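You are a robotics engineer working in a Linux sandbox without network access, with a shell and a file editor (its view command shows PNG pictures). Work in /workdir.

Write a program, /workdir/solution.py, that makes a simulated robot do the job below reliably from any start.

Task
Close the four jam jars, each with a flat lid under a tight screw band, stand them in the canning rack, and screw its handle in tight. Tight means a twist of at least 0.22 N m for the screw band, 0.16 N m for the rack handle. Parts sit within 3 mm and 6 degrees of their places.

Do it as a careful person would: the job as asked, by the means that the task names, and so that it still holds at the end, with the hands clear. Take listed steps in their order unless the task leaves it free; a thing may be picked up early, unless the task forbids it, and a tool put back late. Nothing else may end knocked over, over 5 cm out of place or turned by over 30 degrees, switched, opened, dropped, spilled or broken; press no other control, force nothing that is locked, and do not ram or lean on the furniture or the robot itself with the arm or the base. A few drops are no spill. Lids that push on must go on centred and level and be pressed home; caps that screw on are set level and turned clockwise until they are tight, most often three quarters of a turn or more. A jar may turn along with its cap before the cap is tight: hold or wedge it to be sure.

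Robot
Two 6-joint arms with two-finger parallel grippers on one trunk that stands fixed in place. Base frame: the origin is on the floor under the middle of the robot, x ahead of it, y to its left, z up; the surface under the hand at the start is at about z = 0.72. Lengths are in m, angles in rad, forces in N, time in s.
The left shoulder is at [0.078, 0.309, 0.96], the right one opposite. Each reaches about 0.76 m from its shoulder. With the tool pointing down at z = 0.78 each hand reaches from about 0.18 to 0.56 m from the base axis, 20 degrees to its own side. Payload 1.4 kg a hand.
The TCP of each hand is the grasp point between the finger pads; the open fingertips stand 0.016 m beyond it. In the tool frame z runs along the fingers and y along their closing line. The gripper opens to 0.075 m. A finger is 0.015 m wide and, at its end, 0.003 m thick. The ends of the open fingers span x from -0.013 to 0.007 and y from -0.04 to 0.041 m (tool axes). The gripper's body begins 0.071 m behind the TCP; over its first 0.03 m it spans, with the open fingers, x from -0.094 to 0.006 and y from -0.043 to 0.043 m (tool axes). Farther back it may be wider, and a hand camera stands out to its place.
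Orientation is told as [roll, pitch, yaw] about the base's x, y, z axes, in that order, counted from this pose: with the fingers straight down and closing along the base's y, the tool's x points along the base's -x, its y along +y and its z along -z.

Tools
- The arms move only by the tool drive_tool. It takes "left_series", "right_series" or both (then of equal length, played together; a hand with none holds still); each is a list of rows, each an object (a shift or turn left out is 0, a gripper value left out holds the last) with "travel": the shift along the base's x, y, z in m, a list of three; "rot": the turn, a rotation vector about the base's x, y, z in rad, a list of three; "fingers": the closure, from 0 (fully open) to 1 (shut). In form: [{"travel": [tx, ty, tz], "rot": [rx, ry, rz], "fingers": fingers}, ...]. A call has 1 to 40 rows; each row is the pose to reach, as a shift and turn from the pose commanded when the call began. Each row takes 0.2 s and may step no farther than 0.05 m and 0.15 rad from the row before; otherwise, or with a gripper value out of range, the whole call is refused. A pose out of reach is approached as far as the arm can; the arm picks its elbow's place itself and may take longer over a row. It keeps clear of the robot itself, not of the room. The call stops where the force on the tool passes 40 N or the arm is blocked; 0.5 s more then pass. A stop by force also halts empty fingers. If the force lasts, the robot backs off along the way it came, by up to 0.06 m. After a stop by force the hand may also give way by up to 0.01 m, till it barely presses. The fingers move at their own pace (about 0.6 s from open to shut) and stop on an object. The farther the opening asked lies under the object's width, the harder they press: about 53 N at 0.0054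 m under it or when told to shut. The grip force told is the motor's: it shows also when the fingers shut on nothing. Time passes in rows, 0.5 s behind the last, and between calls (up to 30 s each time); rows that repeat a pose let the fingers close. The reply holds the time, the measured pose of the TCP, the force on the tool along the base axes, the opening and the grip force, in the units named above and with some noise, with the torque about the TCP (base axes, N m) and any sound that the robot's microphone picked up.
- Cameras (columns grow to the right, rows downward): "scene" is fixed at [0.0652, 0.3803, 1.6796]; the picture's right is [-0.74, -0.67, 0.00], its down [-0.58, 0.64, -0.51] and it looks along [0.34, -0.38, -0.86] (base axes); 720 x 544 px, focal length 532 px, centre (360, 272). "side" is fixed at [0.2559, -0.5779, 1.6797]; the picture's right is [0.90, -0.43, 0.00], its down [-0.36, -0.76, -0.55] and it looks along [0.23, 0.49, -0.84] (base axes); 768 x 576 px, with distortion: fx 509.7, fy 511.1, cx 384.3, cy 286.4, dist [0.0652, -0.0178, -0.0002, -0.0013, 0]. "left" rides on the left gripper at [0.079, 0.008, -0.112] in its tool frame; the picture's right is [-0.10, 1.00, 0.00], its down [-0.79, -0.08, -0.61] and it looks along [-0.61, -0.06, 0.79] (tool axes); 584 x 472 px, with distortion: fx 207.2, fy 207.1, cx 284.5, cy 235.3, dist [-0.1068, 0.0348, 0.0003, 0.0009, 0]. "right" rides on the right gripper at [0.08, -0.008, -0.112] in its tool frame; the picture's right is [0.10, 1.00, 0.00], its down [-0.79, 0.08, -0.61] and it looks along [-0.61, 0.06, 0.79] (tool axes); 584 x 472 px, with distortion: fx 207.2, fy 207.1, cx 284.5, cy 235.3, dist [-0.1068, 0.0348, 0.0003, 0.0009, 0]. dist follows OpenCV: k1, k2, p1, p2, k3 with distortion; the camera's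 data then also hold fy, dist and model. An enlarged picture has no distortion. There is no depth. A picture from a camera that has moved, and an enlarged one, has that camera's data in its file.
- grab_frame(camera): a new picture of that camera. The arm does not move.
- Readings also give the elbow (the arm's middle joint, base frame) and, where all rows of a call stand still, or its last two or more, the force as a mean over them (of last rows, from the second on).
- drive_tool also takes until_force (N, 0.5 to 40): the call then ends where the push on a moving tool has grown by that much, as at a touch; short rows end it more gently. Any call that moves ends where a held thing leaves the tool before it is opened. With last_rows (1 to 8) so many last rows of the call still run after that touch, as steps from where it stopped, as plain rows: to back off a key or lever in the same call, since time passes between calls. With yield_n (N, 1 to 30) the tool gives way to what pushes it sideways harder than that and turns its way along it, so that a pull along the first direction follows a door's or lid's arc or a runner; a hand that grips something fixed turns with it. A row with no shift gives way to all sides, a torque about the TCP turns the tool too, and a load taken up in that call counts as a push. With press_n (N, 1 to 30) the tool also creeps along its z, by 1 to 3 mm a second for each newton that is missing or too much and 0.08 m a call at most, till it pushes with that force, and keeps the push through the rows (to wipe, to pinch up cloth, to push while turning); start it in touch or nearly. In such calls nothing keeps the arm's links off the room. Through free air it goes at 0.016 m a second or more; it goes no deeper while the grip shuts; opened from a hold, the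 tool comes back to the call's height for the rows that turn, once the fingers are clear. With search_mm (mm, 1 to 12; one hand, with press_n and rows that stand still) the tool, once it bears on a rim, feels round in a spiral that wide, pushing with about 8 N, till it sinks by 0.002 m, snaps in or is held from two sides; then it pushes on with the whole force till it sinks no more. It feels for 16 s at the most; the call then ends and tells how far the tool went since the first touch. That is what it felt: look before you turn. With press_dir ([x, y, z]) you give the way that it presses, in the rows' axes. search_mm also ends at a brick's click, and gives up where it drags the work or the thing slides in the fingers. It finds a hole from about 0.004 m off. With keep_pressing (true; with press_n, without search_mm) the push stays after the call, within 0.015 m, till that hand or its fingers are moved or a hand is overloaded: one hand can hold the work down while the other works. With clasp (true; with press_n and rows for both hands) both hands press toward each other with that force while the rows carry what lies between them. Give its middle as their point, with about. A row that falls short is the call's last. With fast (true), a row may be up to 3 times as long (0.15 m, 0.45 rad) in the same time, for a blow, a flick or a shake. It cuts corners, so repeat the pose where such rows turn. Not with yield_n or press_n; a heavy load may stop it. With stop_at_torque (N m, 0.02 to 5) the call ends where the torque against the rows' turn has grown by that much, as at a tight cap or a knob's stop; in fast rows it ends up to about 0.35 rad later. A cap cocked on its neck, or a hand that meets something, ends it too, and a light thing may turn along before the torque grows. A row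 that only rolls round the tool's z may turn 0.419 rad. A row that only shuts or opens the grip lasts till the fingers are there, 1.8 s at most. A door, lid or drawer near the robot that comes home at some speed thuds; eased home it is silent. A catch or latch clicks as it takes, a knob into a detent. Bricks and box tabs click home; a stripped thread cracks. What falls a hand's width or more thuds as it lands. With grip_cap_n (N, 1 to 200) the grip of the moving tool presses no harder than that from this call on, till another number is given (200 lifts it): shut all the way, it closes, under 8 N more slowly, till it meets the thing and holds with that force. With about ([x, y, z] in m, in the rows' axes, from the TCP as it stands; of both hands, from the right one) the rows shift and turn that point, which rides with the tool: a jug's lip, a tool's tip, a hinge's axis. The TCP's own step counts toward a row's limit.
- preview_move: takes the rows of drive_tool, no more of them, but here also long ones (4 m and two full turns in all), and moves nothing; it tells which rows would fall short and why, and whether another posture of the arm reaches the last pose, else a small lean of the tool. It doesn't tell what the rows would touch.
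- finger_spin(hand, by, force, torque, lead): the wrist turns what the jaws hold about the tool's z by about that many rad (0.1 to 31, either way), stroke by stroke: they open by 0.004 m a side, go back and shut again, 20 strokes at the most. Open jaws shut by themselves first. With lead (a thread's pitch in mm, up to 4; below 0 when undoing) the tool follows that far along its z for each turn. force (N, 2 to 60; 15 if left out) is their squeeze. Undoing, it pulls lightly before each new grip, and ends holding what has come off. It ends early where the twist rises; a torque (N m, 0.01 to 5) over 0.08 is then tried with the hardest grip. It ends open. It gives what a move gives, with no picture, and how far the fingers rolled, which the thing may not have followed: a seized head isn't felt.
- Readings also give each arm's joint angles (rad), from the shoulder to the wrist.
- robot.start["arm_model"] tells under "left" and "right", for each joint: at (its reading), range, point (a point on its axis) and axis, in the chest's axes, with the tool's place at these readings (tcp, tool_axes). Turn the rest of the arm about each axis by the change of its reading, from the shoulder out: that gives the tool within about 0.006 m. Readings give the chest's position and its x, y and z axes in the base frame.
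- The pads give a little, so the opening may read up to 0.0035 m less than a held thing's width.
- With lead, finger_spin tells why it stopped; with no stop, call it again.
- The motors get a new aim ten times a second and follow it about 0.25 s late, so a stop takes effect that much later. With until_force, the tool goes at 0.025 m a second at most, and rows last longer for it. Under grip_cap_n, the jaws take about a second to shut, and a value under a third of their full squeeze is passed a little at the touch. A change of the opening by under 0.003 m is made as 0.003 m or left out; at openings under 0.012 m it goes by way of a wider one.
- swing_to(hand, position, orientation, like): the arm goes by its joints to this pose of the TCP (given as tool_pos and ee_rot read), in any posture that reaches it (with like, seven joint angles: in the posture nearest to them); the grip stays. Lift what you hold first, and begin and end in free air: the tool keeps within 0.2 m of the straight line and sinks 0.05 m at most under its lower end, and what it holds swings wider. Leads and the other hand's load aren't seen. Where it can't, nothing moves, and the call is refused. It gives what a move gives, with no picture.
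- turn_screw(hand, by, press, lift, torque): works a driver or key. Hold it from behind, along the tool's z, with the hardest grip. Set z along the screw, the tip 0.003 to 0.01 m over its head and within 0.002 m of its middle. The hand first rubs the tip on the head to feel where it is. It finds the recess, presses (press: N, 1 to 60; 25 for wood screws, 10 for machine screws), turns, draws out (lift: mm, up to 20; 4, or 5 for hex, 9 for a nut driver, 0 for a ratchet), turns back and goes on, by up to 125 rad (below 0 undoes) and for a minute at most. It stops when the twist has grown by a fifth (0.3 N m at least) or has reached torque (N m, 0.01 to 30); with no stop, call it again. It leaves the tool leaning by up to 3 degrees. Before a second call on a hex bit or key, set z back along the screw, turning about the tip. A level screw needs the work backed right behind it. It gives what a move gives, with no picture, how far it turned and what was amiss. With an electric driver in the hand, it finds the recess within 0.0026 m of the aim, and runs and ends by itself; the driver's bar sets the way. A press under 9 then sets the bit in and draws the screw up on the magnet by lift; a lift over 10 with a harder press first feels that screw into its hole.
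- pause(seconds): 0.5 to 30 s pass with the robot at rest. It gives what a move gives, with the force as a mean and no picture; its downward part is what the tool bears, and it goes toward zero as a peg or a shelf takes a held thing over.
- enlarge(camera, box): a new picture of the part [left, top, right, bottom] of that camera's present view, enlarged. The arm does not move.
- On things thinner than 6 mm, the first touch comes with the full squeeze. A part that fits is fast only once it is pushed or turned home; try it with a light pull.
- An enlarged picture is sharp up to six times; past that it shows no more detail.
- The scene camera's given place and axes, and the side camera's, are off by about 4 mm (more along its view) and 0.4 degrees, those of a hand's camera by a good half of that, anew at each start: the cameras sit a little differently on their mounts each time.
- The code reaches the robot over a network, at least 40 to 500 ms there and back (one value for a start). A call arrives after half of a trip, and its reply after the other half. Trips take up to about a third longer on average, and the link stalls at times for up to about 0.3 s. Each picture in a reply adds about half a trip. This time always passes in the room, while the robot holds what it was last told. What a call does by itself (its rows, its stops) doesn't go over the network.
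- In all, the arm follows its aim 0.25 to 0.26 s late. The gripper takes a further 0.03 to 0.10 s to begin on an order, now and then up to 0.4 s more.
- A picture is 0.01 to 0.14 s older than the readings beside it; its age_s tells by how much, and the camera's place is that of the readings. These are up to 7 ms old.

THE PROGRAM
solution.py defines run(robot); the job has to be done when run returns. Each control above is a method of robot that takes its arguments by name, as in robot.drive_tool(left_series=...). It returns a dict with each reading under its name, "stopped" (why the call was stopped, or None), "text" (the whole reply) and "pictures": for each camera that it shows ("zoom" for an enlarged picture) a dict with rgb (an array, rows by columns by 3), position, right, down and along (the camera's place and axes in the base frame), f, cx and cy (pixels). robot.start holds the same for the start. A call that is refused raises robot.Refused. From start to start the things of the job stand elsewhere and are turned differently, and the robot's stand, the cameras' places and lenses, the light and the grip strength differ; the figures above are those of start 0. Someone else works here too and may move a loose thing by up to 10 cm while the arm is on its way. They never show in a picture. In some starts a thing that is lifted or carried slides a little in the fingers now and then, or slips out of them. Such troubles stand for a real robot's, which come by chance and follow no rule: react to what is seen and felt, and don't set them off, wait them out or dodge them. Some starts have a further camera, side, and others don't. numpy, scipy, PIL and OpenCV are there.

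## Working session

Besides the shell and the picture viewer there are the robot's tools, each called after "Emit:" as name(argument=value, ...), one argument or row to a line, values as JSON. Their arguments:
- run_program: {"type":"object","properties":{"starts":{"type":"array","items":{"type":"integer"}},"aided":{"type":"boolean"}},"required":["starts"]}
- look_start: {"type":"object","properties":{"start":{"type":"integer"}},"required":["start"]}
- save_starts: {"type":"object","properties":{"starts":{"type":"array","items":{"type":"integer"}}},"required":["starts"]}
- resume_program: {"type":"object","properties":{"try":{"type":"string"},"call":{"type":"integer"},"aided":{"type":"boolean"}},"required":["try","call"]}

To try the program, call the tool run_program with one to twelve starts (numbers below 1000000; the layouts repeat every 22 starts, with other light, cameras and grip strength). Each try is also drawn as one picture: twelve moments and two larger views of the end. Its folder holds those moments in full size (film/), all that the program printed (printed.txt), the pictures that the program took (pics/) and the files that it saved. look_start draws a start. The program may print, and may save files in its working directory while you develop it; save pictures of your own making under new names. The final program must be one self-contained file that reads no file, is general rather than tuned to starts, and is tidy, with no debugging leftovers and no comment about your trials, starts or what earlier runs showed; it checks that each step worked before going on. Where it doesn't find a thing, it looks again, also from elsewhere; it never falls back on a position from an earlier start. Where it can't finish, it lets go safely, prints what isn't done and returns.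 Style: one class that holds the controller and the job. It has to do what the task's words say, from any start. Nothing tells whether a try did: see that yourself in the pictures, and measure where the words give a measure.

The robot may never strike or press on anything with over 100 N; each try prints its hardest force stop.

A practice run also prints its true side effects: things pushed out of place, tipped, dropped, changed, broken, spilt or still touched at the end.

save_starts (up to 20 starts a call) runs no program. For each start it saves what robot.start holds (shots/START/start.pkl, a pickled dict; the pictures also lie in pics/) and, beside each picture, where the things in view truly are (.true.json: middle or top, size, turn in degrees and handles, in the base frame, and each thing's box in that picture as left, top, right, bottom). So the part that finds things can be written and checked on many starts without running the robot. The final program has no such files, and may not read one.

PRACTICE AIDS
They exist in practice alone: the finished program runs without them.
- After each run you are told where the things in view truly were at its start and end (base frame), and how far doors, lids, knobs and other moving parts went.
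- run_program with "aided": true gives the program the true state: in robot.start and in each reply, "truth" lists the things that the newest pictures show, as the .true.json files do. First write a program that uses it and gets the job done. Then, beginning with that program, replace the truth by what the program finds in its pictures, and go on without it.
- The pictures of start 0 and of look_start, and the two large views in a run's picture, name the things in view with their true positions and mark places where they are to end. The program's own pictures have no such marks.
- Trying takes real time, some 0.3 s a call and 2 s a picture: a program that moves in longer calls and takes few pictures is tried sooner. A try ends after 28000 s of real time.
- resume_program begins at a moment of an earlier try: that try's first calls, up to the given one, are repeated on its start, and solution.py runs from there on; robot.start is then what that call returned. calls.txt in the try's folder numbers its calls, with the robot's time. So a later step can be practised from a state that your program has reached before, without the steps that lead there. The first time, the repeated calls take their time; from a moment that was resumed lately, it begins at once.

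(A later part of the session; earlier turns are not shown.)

View /workdir/v/a.png

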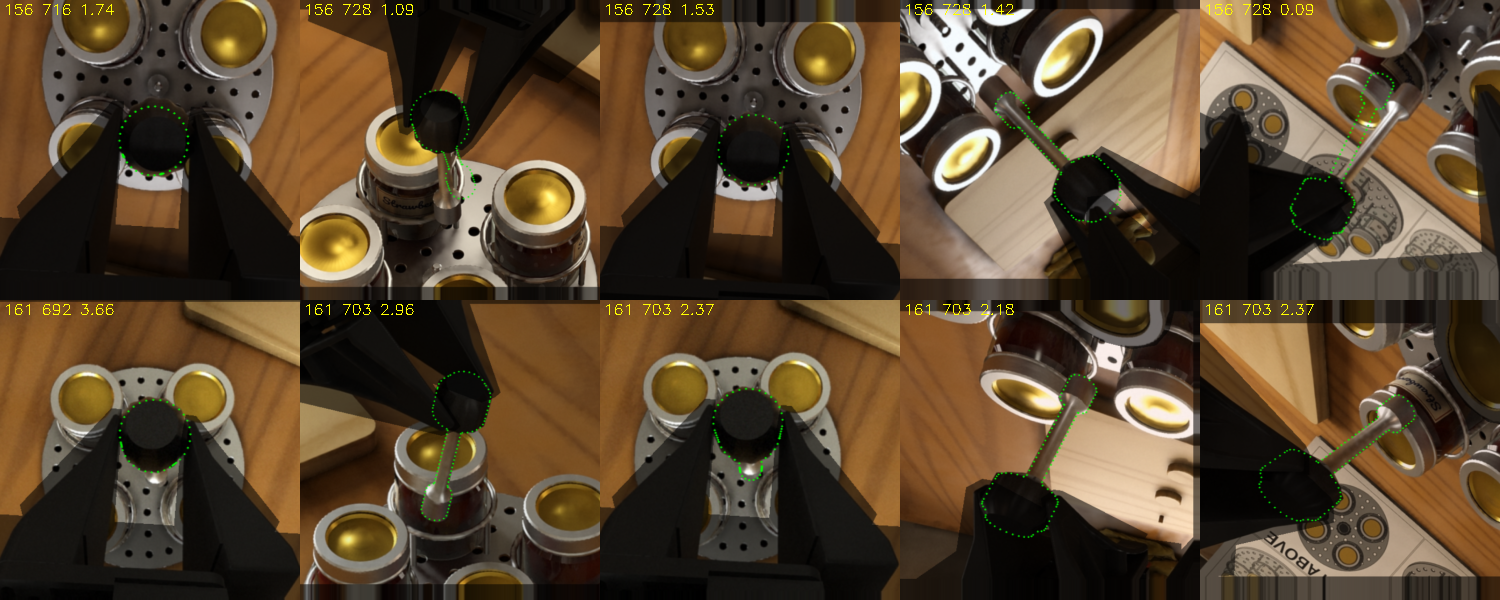

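```bash
cd /workdir && wc -l src/*.py && cat b.sh && cat ed.py
```

```text
    78 src/a_geom.py
   243 src/b_see.py
    50 src/c_shapes.py
   239 src/d_arm.py
   233 src/e_world.py
   129 src/e_z_find.py
   136 src/f_ctl.py
    87 src/g_cal.py
    50 src/h_plan.py
   182 src/h_see.py
   285 src/i_pick.py
   280 src/j_job.py
  1992 total
#!/bin/bash
cd /workdir; cat src/*.py ex/base.py ex/$1.py > solution.py; python3 -c "import solution"
def sub(f,a,b,n=1):
    f=f if '/' in f else 'src/'+[g for g in __import__('os').listdir('src') if g.startswith(f)][0]
    s=open(f).read(); assert a in s,(f,a); open(f,'w').write(s.replace(a,b) if n==0 else s.replace(a,b,n))
def cut(f,a,b,new):
    f=f if '/' in f else 'src/'+[g for g in __import__('os').listdir('src') if g.startswith(f)][0]
    s=open(f).read(); i=s.index(a); j=s.index(b,i+1) if b else len(s); open(f,'w').write(s[:i]+new+s[j:])
```

```bash
cd /workdir && cat src/a_geom.py src/d_arm.py src/f_ctl.py
```

```text
"""Closes four jam jars, stands them in the canning rack and screws in the rack's handle."""
from collections import namedtuple
from contextlib import suppress
from copy import copy
from functools import partial
from operator import itemgetter

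import cv2
import numpy as np
from scipy.optimize import least_squares
from scipy.spatial.transform import Rotation

UP = np.array([0.0, 0.0, 1.0])
TABLE_Z, RACK_Z, BOARD_Z = 0.72, 0.724, 0.736
first = itemgetter(0)


# ---------------------------------------------------------------- geometry

def unit(v):
    v = np.asarray(v, float)
    return v / np.maximum(np.linalg.norm(v, axis=-1, keepdims=True), 1e-12)


def dist(a, b=0.0):
    return float(np.linalg.norm(np.subtract(a, b)))


def rot(v):
    return Rotation.from_rotvec(np.reshape(v, (-1, 3))).as_matrix().reshape(np.shape(v) + (3,))


def rotvec(R):
    return Rotation.from_matrix(np.reshape(R, (-1, 3, 3))).as_rotvec().reshape(np.shape(R)[:-1])


def euler(order, *angles):
    angles = np.stack(np.broadcast_arrays(*angles), -1)
    return Rotation.from_euler(order, angles.reshape(-1, 3)).as_matrix().reshape(angles.shape + (3,))


def heading(angle):
    return np.stack([np.cos(angle), np.sin(angle), np.zeros_like(angle)], -1)


def between(a, b):
    """The angle between two unit vectors."""
    return float(np.arccos(np.clip(np.dot(a, b), -1, 1)))


def align(a, b):
    """The shortest turn that takes unit vector a to unit vector b."""
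    return rot(unit(np.cross(a, b) + 1e-9 * np.cross(a, [0.6, 0.8, 0.0])) * between(a, b))


def frame(p, R):
    """The 4 x 4 pose (or poses) with these places and axes."""
    p, R = np.asarray(p, float), np.asarray(R, float)
    T = np.zeros(np.broadcast_shapes(p.shape[:-1], R.shape[:-2]) + (4, 4))
    T[..., :3, :3], T[..., :3, 3], T[..., 3, 3] = R, p, 1
    return T


def inverse(T):
    return np.linalg.inv(T)


def carry(T, points):
    return np.asarray(points) @ T[:3, :3].T + T[:3, 3]


def shifted(T, shift):
    return frame(T[:3, 3] + shift, T[:3, :3])


def turned(T, turn, about):
    R = rot(turn)
    return frame(about + R @ (T[:3, 3] - about), R @ T[:3, :3])


# ---------------------------------------------------------------- the arms

OPEN = 0.075
DOWN = np.diag([-1.0, 1.0, -1.0])
UPPER_ARM, FOREARM, FOREARM_BEND, WRIST = 0.264, 0.25224, 0.2402, 0.074
WRIST_TO_TCP = np.array([0.044, 0.0, 0.1662])
JOINT_RANGE = np.array([[-1.4, 1.4], [-1.536, 2.059], [0.48, 3.054], [-1.536, 1.536], [0.035, 3.107],
                        [-2.059, 2.059]])
JOINT_DRAG = np.radians([0.15, 0.8, 0.3, 0.45, 0.4, 0.2])
JOINT_STIFFNESS = np.array([80.0, 80.0, 80.0, 10.0, 10.0, 10.0])
CREEPING = np.array([0, 0, 0, 1, 1, 1])
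JOINT_PLAY = np.radians([0.14, 0.05, 0.01, 0.01, 0.07, 0.05])
# the robot's own beam, trunk and arm posts: how far they reach to the front, the sides and the top
ROBOT_BODY = ((0.178, 0.5, 0.86), (0.165, 0.13, 2.0), (0.125, 0.37, 1.1))


def closure(gap):
    return float(np.clip(1 - gap / OPEN, 0, 1))


def hand_turn(bearing, tilt, spin=0.0):
    """The hand's axes when it points down, spun about itself and then tilted toward a bearing."""
    return euler("ZYZ", bearing, -tilt, spin) @ DOWN


def hand_balls(gap):
    """Balls (x, y, z, radius) that fill the fingers, the palm, the wrist and the camera."""
    rungs = ((14.5, -3.5, 3), (8, -11, 4), (0, -19, 5.5), (-10, -28, 7), (-20, -37, 10), (-33, -60, 16),
             (-46, -84, 22))
    balls = [(x, side * (500 * gap + thick / 2), z, thick / 2) for z, back, thick in rungs
             for x in np.linspace(back, 6 - thick / 2, 3) for side in (-1, 1)]
    balls += [(x, y, -63, 12) for x in (-83, -44, -5) for y in (-45, -15, 15, 45)]
    balls += [(-44, 0, -100, 30), (-44, 0, -135, 30), (-44, 0, -166, 40), (45, 0, -115, 12), (88, 0, -119, 17)]
    return np.array(balls) / 1000


def box(*spans):
    return np.stack(np.meshgrid(*spans), -1).reshape(-1, 3)


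def hand_hulls(gap):
    """The corners of the two fingers, the palm, the wrist and the camera's bracket."""
    finger = np.vstack([box((back, 7.5), (-0.7, thick), z)
                        for z, back, thick in ((17, -6, 4), (-20, -44, 11), (-46, -96, 24))]) + [0, 500 * gap, 0]
    return [hull / 1000 for hull in (finger, finger * [1, -1, 1], box((-96, 7), (-66, 66), (-50, -75)),
                                     box((-80, -8), (-40, 40), (-75, -210)), box((-10, 110), (-28, 28), (-95, -145)))]


class Arm:
    """One arm's kinematics, and how its true pose differs from what its motors tell.

    The errors are the joints' zero points, the shoulder's place and lean, the camera's place
    and lean on the hand, and the links' sag; they are estimated from sightings of the rack.
    """

    USUAL = np.r_[np.zeros(9), np.radians([0, -1, 0]), np.zeros(6), np.radians([0.4, 0.5, -0.2, 0.2, 0.5, 0.45])]
    DOUBT = np.r_[np.radians([1.5, 1, 1, 3, 2.5, 3]), 0.015, 0.012, 0.004, np.radians([0.25, 0.3, 0.1]),
                  0.003, 0.002, 0.003, np.radians([0.2] * 3), np.radians([0.1, 0.4, 0.4, 0.1, 0.15, 0.1])]

    extent = 0.2

    def __init__(self, name, side):
        self.name, self.side = name, side
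        self.shoulder = np.array([0.06, 0.3 * side, 0.96])
        self.usual, self.doubt, self.errors = self.USUAL.copy(), self.DOUBT.copy(), self.USUAL.copy()
        self.sightings, self.ready = [], False
        self.joints, self.play, self.gap = None, np.zeros(6), OPEN
        self.command, self.bend, self.straining, self.unsure = None, np.zeros(6), False, np.full(6, 0.5)
        self.held, self.pinch, self.grip = None, None, None

    def forward(self, q):
        """The pose that the readings tell at joint angles q."""
        swing, shoulder, elbow, wrist, tip, roll = np.moveaxis(q, -1, 0)
        forearm, lean = shoulder + elbow - FOREARM_BEND, np.pi - shoulder - elbow - wrist
        out = 0.02 + UPPER_ARM * np.sin(shoulder) + FOREARM * np.sin(forearm) + WRIST * np.sin(lean)
        up = UPPER_ARM * np.cos(shoulder) + FOREARM * np.cos(forearm) - WRIST * np.cos(lean)
        R = euler("ZYX", -self.side * swing, -lean, self.side * (tip - np.pi / 2))
        R = R @ rot(self.side * roll[..., None] * UP) @ DOWN
        wrist_place = out[..., None] * heading(-self.side * swing) + up[..., None] * UP
        return frame(self.shoulder + wrist_place + R @ WRIST_TO_TCP, R)

    def backward(self, T):
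        """The joint angles at which the readings tell pose T; the elbow is straight if it is too far."""
        x, z = T[..., :3, 0], T[..., :3, 2]
        wrist_place = T[..., :3, 3] - T[..., :3, :3] @ WRIST_TO_TCP - self.shoulder
        bearing = np.arctan2(wrist_place[..., 1], wrist_place[..., 0])
        outward, across = heading(bearing), heading(bearing + np.pi / 2)
        aside = np.sum(z * across, -1)
        link = unit(z - aside[..., None] * across)
        joint = wrist_place - WRIST * link
        out, up = np.sum(joint * outward, -1) - 0.02, joint[..., 2]
        bend = np.arccos(np.clip((out ** 2 + up ** 2 - UPPER_ARM ** 2 - FOREARM ** 2)
                                 / (2 * UPPER_ARM * FOREARM), -1, 1))
        shoulder = np.arctan2(out, up) - np.arctan2(FOREARM * np.sin(bend), UPPER_ARM + FOREARM * np.cos(bend))
        lean = np.arctan2(np.sum(link * outward, -1), -link[..., 2])
        pivot = np.cross(link, across)
        roll = np.arctan2(np.sum(x * np.cross(z, pivot), -1), -np.sum(x * pivot, -1))
        elbow = bend + FOREARM_BEND
        return np.stack([-self.side * bearing, shoulder, elbow, np.pi - lean - shoulder - elbow,
                         np.pi / 2 + self.side * np.arcsin(np.clip(aside, -1, 1)), self.side * roll], -1)

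    def joint_errors(self, q, errors):
        _, shoulder, elbow, wrist, tip, _ = np.moveaxis(q, -1, 0)
        forearm, lean = np.sin(shoulder + elbow - FOREARM_BEND), np.sin(shoulder + elbow + wrist)
        k, zero = errors[18:], 0 * lean
        return errors[:6] + np.stack([zero, k[0] * np.sin(shoulder) + k[1] * forearm,
                                      k[2] * forearm + k[3] * lean, k[4] * lean, k[5] * np.cos(tip), zero], -1)

    def base(self, errors):
        R = rot(errors[9:12])
        return frame(errors[6:9] + self.shoulder - R @ self.shoulder, R)

    def pose_at(self, q, errors=None):
        """The hand's true pose at joint readings q."""
        errors = self.errors if errors is None else errors
        return self.base(errors) @ self.forward(q + self.joint_errors(q, errors))

    def joints_for(self, T):
        """The joint readings at which the hand truly has pose T."""
        q = self.backward(inverse(self.base(self.errors)) @ T)
        return q - self.joint_errors(q - self.errors[:6], self.errors)

    def mount(self, errors=None):
        errors = self.errors if errors is None else errors
        return frame(errors[12:15], rot(errors[15:18]))

    def room(self, q):
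        """How far the joints truly stay from the nearest end of their ranges at these readings."""
        q = q + self.errors[:6]
        return np.minimum(q - JOINT_RANGE[:, 0], JOINT_RANGE[:, 1] - q).min(-1)

    @staticmethod
    def steadiness(q):
        """How finely the hand can be placed, up to 1: an arm that is nearly straight moves in jerks."""
        return np.clip((q[..., 2] - 0.35) / 0.75, 0, 1) ** 2

    def body_room(self, q):
        """How far the hand stays from the robot's own body at these joint angles."""
        poses, balls = self.forward(q), hand_balls(OPEN)
        x, y, z = (poses[..., k, 3:] + poses[..., k, :3] @ balls[:, :3].T for k in range(3))
        outside = np.min([np.max([x - front, np.abs(y) - side, z - top], 0) for front, side, top in ROBOT_BODY], 0)
        return (outside - balls[:, 3]).min(-1)

    def feasible(self, path):
        """As much of a path of joint angles as the arm can follow from where it is."""
        able = np.cumprod((self.room(path) > 0.04) & (self.body_room(path) > -0.005)) > 0
        return path[able] if able.any() else self.joints[None]

    @property
    def pose(self):
        return self.pose_at(self.joints + self.play)

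    @property
    def place(self):
        return self.pose[:3, 3]

    @property
    def load(self):
        """The weight of what the hand holds."""
        return 1.9 if self.held and self.held.kind == "jar" else 0.0

    def distance(self, points):
        """How far points lie outside the hand."""
        balls = hand_balls(self.gap)
        local = carry(inverse(self.pose), points)
        squares = np.sum(local ** 2, -1)[..., None] - 2 * local @ balls[:, :3].T + np.sum(balls[:, :3] ** 2, 1)
        return (np.sqrt(np.abs(squares)) - balls[:, 3]).min(-1)

    def hulls(self):
        """The corners of the convex pieces of the hand and then of the links."""
        swing, shoulder, elbow = self.joints[:3]
        angles = np.array([np.pi / 2, shoulder, shoulder + elbow - FOREARM_BEND])[:, None]
        links = np.sin(angles) * heading(-self.side * swing) + np.cos(angles) * UP
        joints = self.shoulder + np.cumsum(links * [[0.02], [UPPER_ARM], [FOREARM]], 0)
        joints = np.vstack([joints, carry(self.pose, -WRIST_TO_TCP)])[:, None] + box(*[(-0.045, 0.045)] * 3)
        return [carry(self.pose, hull) for hull in hand_hulls(self.gap)] + list(np.hstack([joints[:-1], joints[1:]]))

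    def bearing(self, place):
        return float(np.arctan2(place[1] - self.shoulder[1], place[0] - self.shoulder[0]))

    def read(self, reply):
        """Takes on the readings; the tool's place, which is told more finely, sharpens the joint angles."""
        joints = np.delete(reply[self.name + "_joint angles"], 2)
        places = self.forward(joints + 1e-4 * np.eye(7, 6))[:, :3, 3]
        slopes = (places[:6] - places[6]) / 1e-4
        miss = reply[self.name + "_tool_pos"] - places[6]
        joints += slopes @ np.linalg.solve(slopes.T @ slopes + 0.02 * np.eye(3), miss)
        if self.joints is not None:
            self.play = np.clip(self.play - (joints - self.joints), -JOINT_PLAY, JOINT_PLAY)
        self.joints, self.gap = joints, reply[self.name + "_finger_gap"]
        self.force = np.array(reply[self.name + "_ft_force"])
        self.torque = np.array(reply[self.name + "_ft_torque"])

    def leads(self, path):
        """How far the command has to be ahead along a path of joint angles to make up for friction."""
        lead, leads = np.clip(self.command - self.joints - self.bend, -2 * JOINT_DRAG, 2 * JOINT_DRAG), []
        for step in np.diff(path, axis=0, prepend=[self.joints]):
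            way = np.sign(step)
            lead = lead + way * np.clip(JOINT_DRAG - way * lead, 0, 8 * np.abs(step))
            leads.append(lead)
        return np.array(leads)

    def bends(self, q, push, twist):
        """How far the command has to be ahead of the soft joints to push down and to twist what is held."""
        if not push and not twist:
            return np.zeros_like(q)
        poses = self.pose_at(q[..., None, :] + 1e-4 * np.eye(7, 6))
        heights = poses[..., 2, :] @ [0, 0, 0.01, 1]
        work = push * (heights[..., 6:] - heights[..., :6])
        if twist:
            turns = rotvec(poses[..., 6:, :3, :3].swapaxes(-1, -2) @ poses[..., :6, :3, :3])
            work = work - twist * turns @ self.grip[:3, 2]
        return work / 1e-4 / JOINT_STIFFNESS

    def trim(self, sliding, lead):
        """Corrects the tracked command after a free move: on average the joints rest a lead behind it."""
        self.command = self.command + sliding * self.unsure * (self.joints + lead - self.command)
        self.unsure = np.where(sliding, np.maximum(self.unsure / (1 + self.unsure), 0.08), self.unsure)

    def rebase(self):
        """Corrects the tracked command with the hand in free air: the joints are then never far from it."""
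        rest = self.joints + self.bend
        self.command = np.clip(self.command, rest - 2 * JOINT_DRAG, rest + 2 * JOINT_DRAG)

    def calibrate(self):
        """Fits the errors to the sightings; gives how far each of them is then still off."""
        joints, seen, truly = (np.array(a) for a in zip(*self.sightings))

        def misses(errors):
            found = self.pose_at(joints, errors) @ self.mount(errors) @ seen
            turn = rotvec(found[:, :3, :3] @ truly[:, :3, :3].transpose(0, 2, 1))
            return np.hstack([(found[:, :3, 3] - truly[:, :3, 3]) / 0.0006, turn / np.radians(0.1)])

        best = least_squares(lambda x: np.r_[misses(self.usual + x * self.doubt).ravel(), x],
                             (self.errors - self.usual) / self.doubt)
        self.errors = self.usual + best.x * self.doubt
        return np.abs(misses(self.errors)).max(1)


# ---------------------------------------------------------------- the controller and the job

class Trouble(Exception):
    """A step did not work."""


class OutOfReach(Trouble):
    """No hand can get at any of some things as matters stand."""

    def __init__(self, things):
        super().__init__(f"no {things[0].kind} is within reach")
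        self.things = things


class Canner:
    """Drives the robot and does the job."""

    def __init__(self, robot):
        self.robot = robot
        self.arms = [Arm("left", 1), Arm("right", -1)]
        self.cameras = robot.start["pictures"]
        self.scene = camera_pose(self.cameras["scene"])
        self.rack = Thing("rack", np.eye(4))
        self.things, self.lost, self.ghosts = [self.rack], [], []
        self.random, self.troubles, self.leeway = np.random.default_rng(0), 0, LEEWAY
        for arm in self.arms:
            arm.read(robot.start)
            arm.command = arm.joints
            arm.eye = inverse(arm.forward(arm.joints)) @ camera_pose(self.cameras[arm.name])

    # ---- moving

    def call(self, control, **arguments):
        reply = getattr(self.robot, control)(**arguments)
        for arm in self.arms:
            arm.read(reply)
        return reply

    def move(self, arm, path, pace=1.0, gap=None, push=0.0, twist=0.0):
        """Takes the arm through these joint angles while it pushes down and twists."""
        path = np.array([arm.joints, *path])
        path = np.vstack([np.linspace(a, b, 9)[1:] for a, b in zip(path, path[1:])])
        before, leads, bends = arm.joints, arm.leads(path), arm.bends(path, push - arm.load, twist)
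        creeping = CREEPING * (arm.straining | (np.ptp(path, axis=0) > 1e-6))
        aims = self.steps(arm, np.vstack([arm.command, path + leads + bends]), pace)
        aims = np.vstack([aims, aims[-1], aims[-1] - creeping * leads[-1]])
        stopped = None
        while len(aims) > 1 and not stopped:
            poses = arm.forward(aims[:41])
            turns = rotvec(poses[1:, :3, :3] @ poses[0, :3, :3].T)
            count = int(np.cumprod(np.linalg.norm(turns, axis=1) < 2.8).sum())
            rows = [{"travel": (pose - poses[0])[:3, 3].tolist(), "rot": turn.tolist()}
                    for pose, turn in zip(poses[1:count + 1], turns)]
            if gap is not None:
                rows[0]["fingers"] = closure(gap)
            reply = self.call("drive_tool", **{arm.name + "_series": rows})
            stopped = reply["stopped"] or ("out of reach" in reply["text"] and "the hand fell short of its pose")
            aims = aims[count:]
        if stopped:
            arm.command, arm.bend, arm.straining, arm.unsure = arm.joints, np.zeros(6), False, np.full(6, 0.2)
            raise Trouble(stopped)
        arm.command, arm.bend, arm.straining = aims[-1], bends[-1], bool(push or twist)
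        if not arm.straining:
            lead = (1 - CREEPING) * np.sign(leads[-1]) * JOINT_DRAG + arm.bend
            arm.trim(np.abs(arm.joints - before) > 3 * JOINT_DRAG, lead)

    @staticmethod
    def steps(arm, path, pace):
        """Joint angles along a path, evenly spread so that each step is one row."""
        poses = arm.forward(path)
        shift = np.linalg.norm(np.diff(poses[:, :3, 3], axis=0), axis=1) / 0.04
        turn = np.linalg.norm(rotvec(poses[1:, :3, :3] @ poses[:-1, :3, :3].transpose(0, 2, 1)), axis=1) / 0.12
        swing = np.abs(np.diff(path, axis=0)).max(1) / 0.15
        gone = np.r_[0, np.cumsum(np.max([shift, turn, swing], 0) / pace + 1e-9)]
        easing = np.array([left for left in (0.6, 0.3, 0.1, 0.0) if left < 0.7 * gone[-1]])
        marks = np.r_[np.linspace(0, gone[-1] - easing[0], int(np.ceil(gone[-1])) + 1), gone[-1] - easing[1:]]
        return np.column_stack([np.interp(marks, gone, joint) for joint in path.T])

    @staticmethod
    def line(arm, start, end):
        """Joint angles that take the hand straight from one pose to another."""
        turn = rotvec(end[:3, :3] @ start[:3, :3].T)
        count = 1 + int(max(dist(start[:3, 3], end[:3, 3]) / 0.01, dist(turn) / 0.1))
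        share = np.linspace(0, 1, count + 1)[1:, None]
        return arm.joints_for(frame(start[:3, 3] + share * (end - start)[:3, 3], rot(share * turn) @ start[:3, :3]))

    def glide(self, arm, pose, pace=0.4):
        self.move(arm, self.line(arm, arm.pose, pose), pace)

    def settle(self, arm, pose, point, within):
        """Brings a point of the hand to where it would be at the pose, within about so much along x, y and z.

        It works with the arm's first joints, which move most finely; tells how far the point is still off.
        """
        goal = carry(pose, point)
        for slack in np.linspace(1, 2, 12):
            miss = (goal - carry(arm.pose, point)) / within
            if dist(miss) < slack:
                break
            places = arm.pose_at(arm.joints + 1e-4 * np.eye(7, 6)) @ np.r_[point, 1]
            slopes = (places[:3, :3] - places[6, :3]) / 1e-4 / within
            for used in ([0], [2], [0, 2], [0, 1, 2]):
                step = np.zeros(6)
                step[used] = np.linalg.solve(slopes[used] @ slopes[used].T + 2e3 * np.eye(len(used)),
                                             slopes[used] @ miss)
                if dist(miss - step[:3] @ slopes) < 0.6 * slack:
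                    break
            step += np.sign(step) * (np.sign(step) * arm.play + JOINT_PLAY)
            self.move(arm, [arm.joints + step], 0.1 if arm.steadiness(arm.joints) > 0.8 else 1.0)
        return dist(goal, carry(arm.pose, point))

    def fingers(self, arm, gap, force=200):
        self.call("drive_tool", **{arm.name + "_series": [{"fingers": closure(gap)}] * 3}, grip_cap_n=force)

    # ---- looking

    def look(self, source, place, size, bare=False):
        """An enlarged picture, so high round a place, from an arm's camera or with None from the scene's."""
        name, pose, told = "scene", self.scene, camera_pose(self.cameras["scene"])
        if source:
            name, pose = source.name, source.pose @ source.mount() @ source.eye
            told = source.forward(source.joints) @ source.eye
        lens, local = self.cameras[name], carry(inverse(pose), place)
        if local[2] < 0.4 * dist(local):
            raise Trouble(f"the {name} camera faces away")
        flat = local[:2] / local[2]
        k1, k2 = lens.get("dist", (0, 0))[:2]
        pixel = [lens["cx"], lens["cy"]] + lens["f"] * flat * (1 + k1 * flat @ flat + k2 * (flat @ flat) ** 2)
        full = np.array(lens["rgb"].shape[1::-1], float)
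        half = full / full[1] * np.clip(lens["f"] * size / 2 / dist(local), 30, full[1] / 2)
        pixel = np.clip(pixel, half, full - half)
        picture = self.robot.enlarge(camera=name, box=[*pixel - half, *pixel + half])["pictures"]["zoom"]
        hulls = [hull for arm in self.arms for hull in arm.hulls()[:3 if arm is source else None] if not bare]
        return View(picture, pose @ inverse(told) @ camera_pose(picture)).without(hulls)
```

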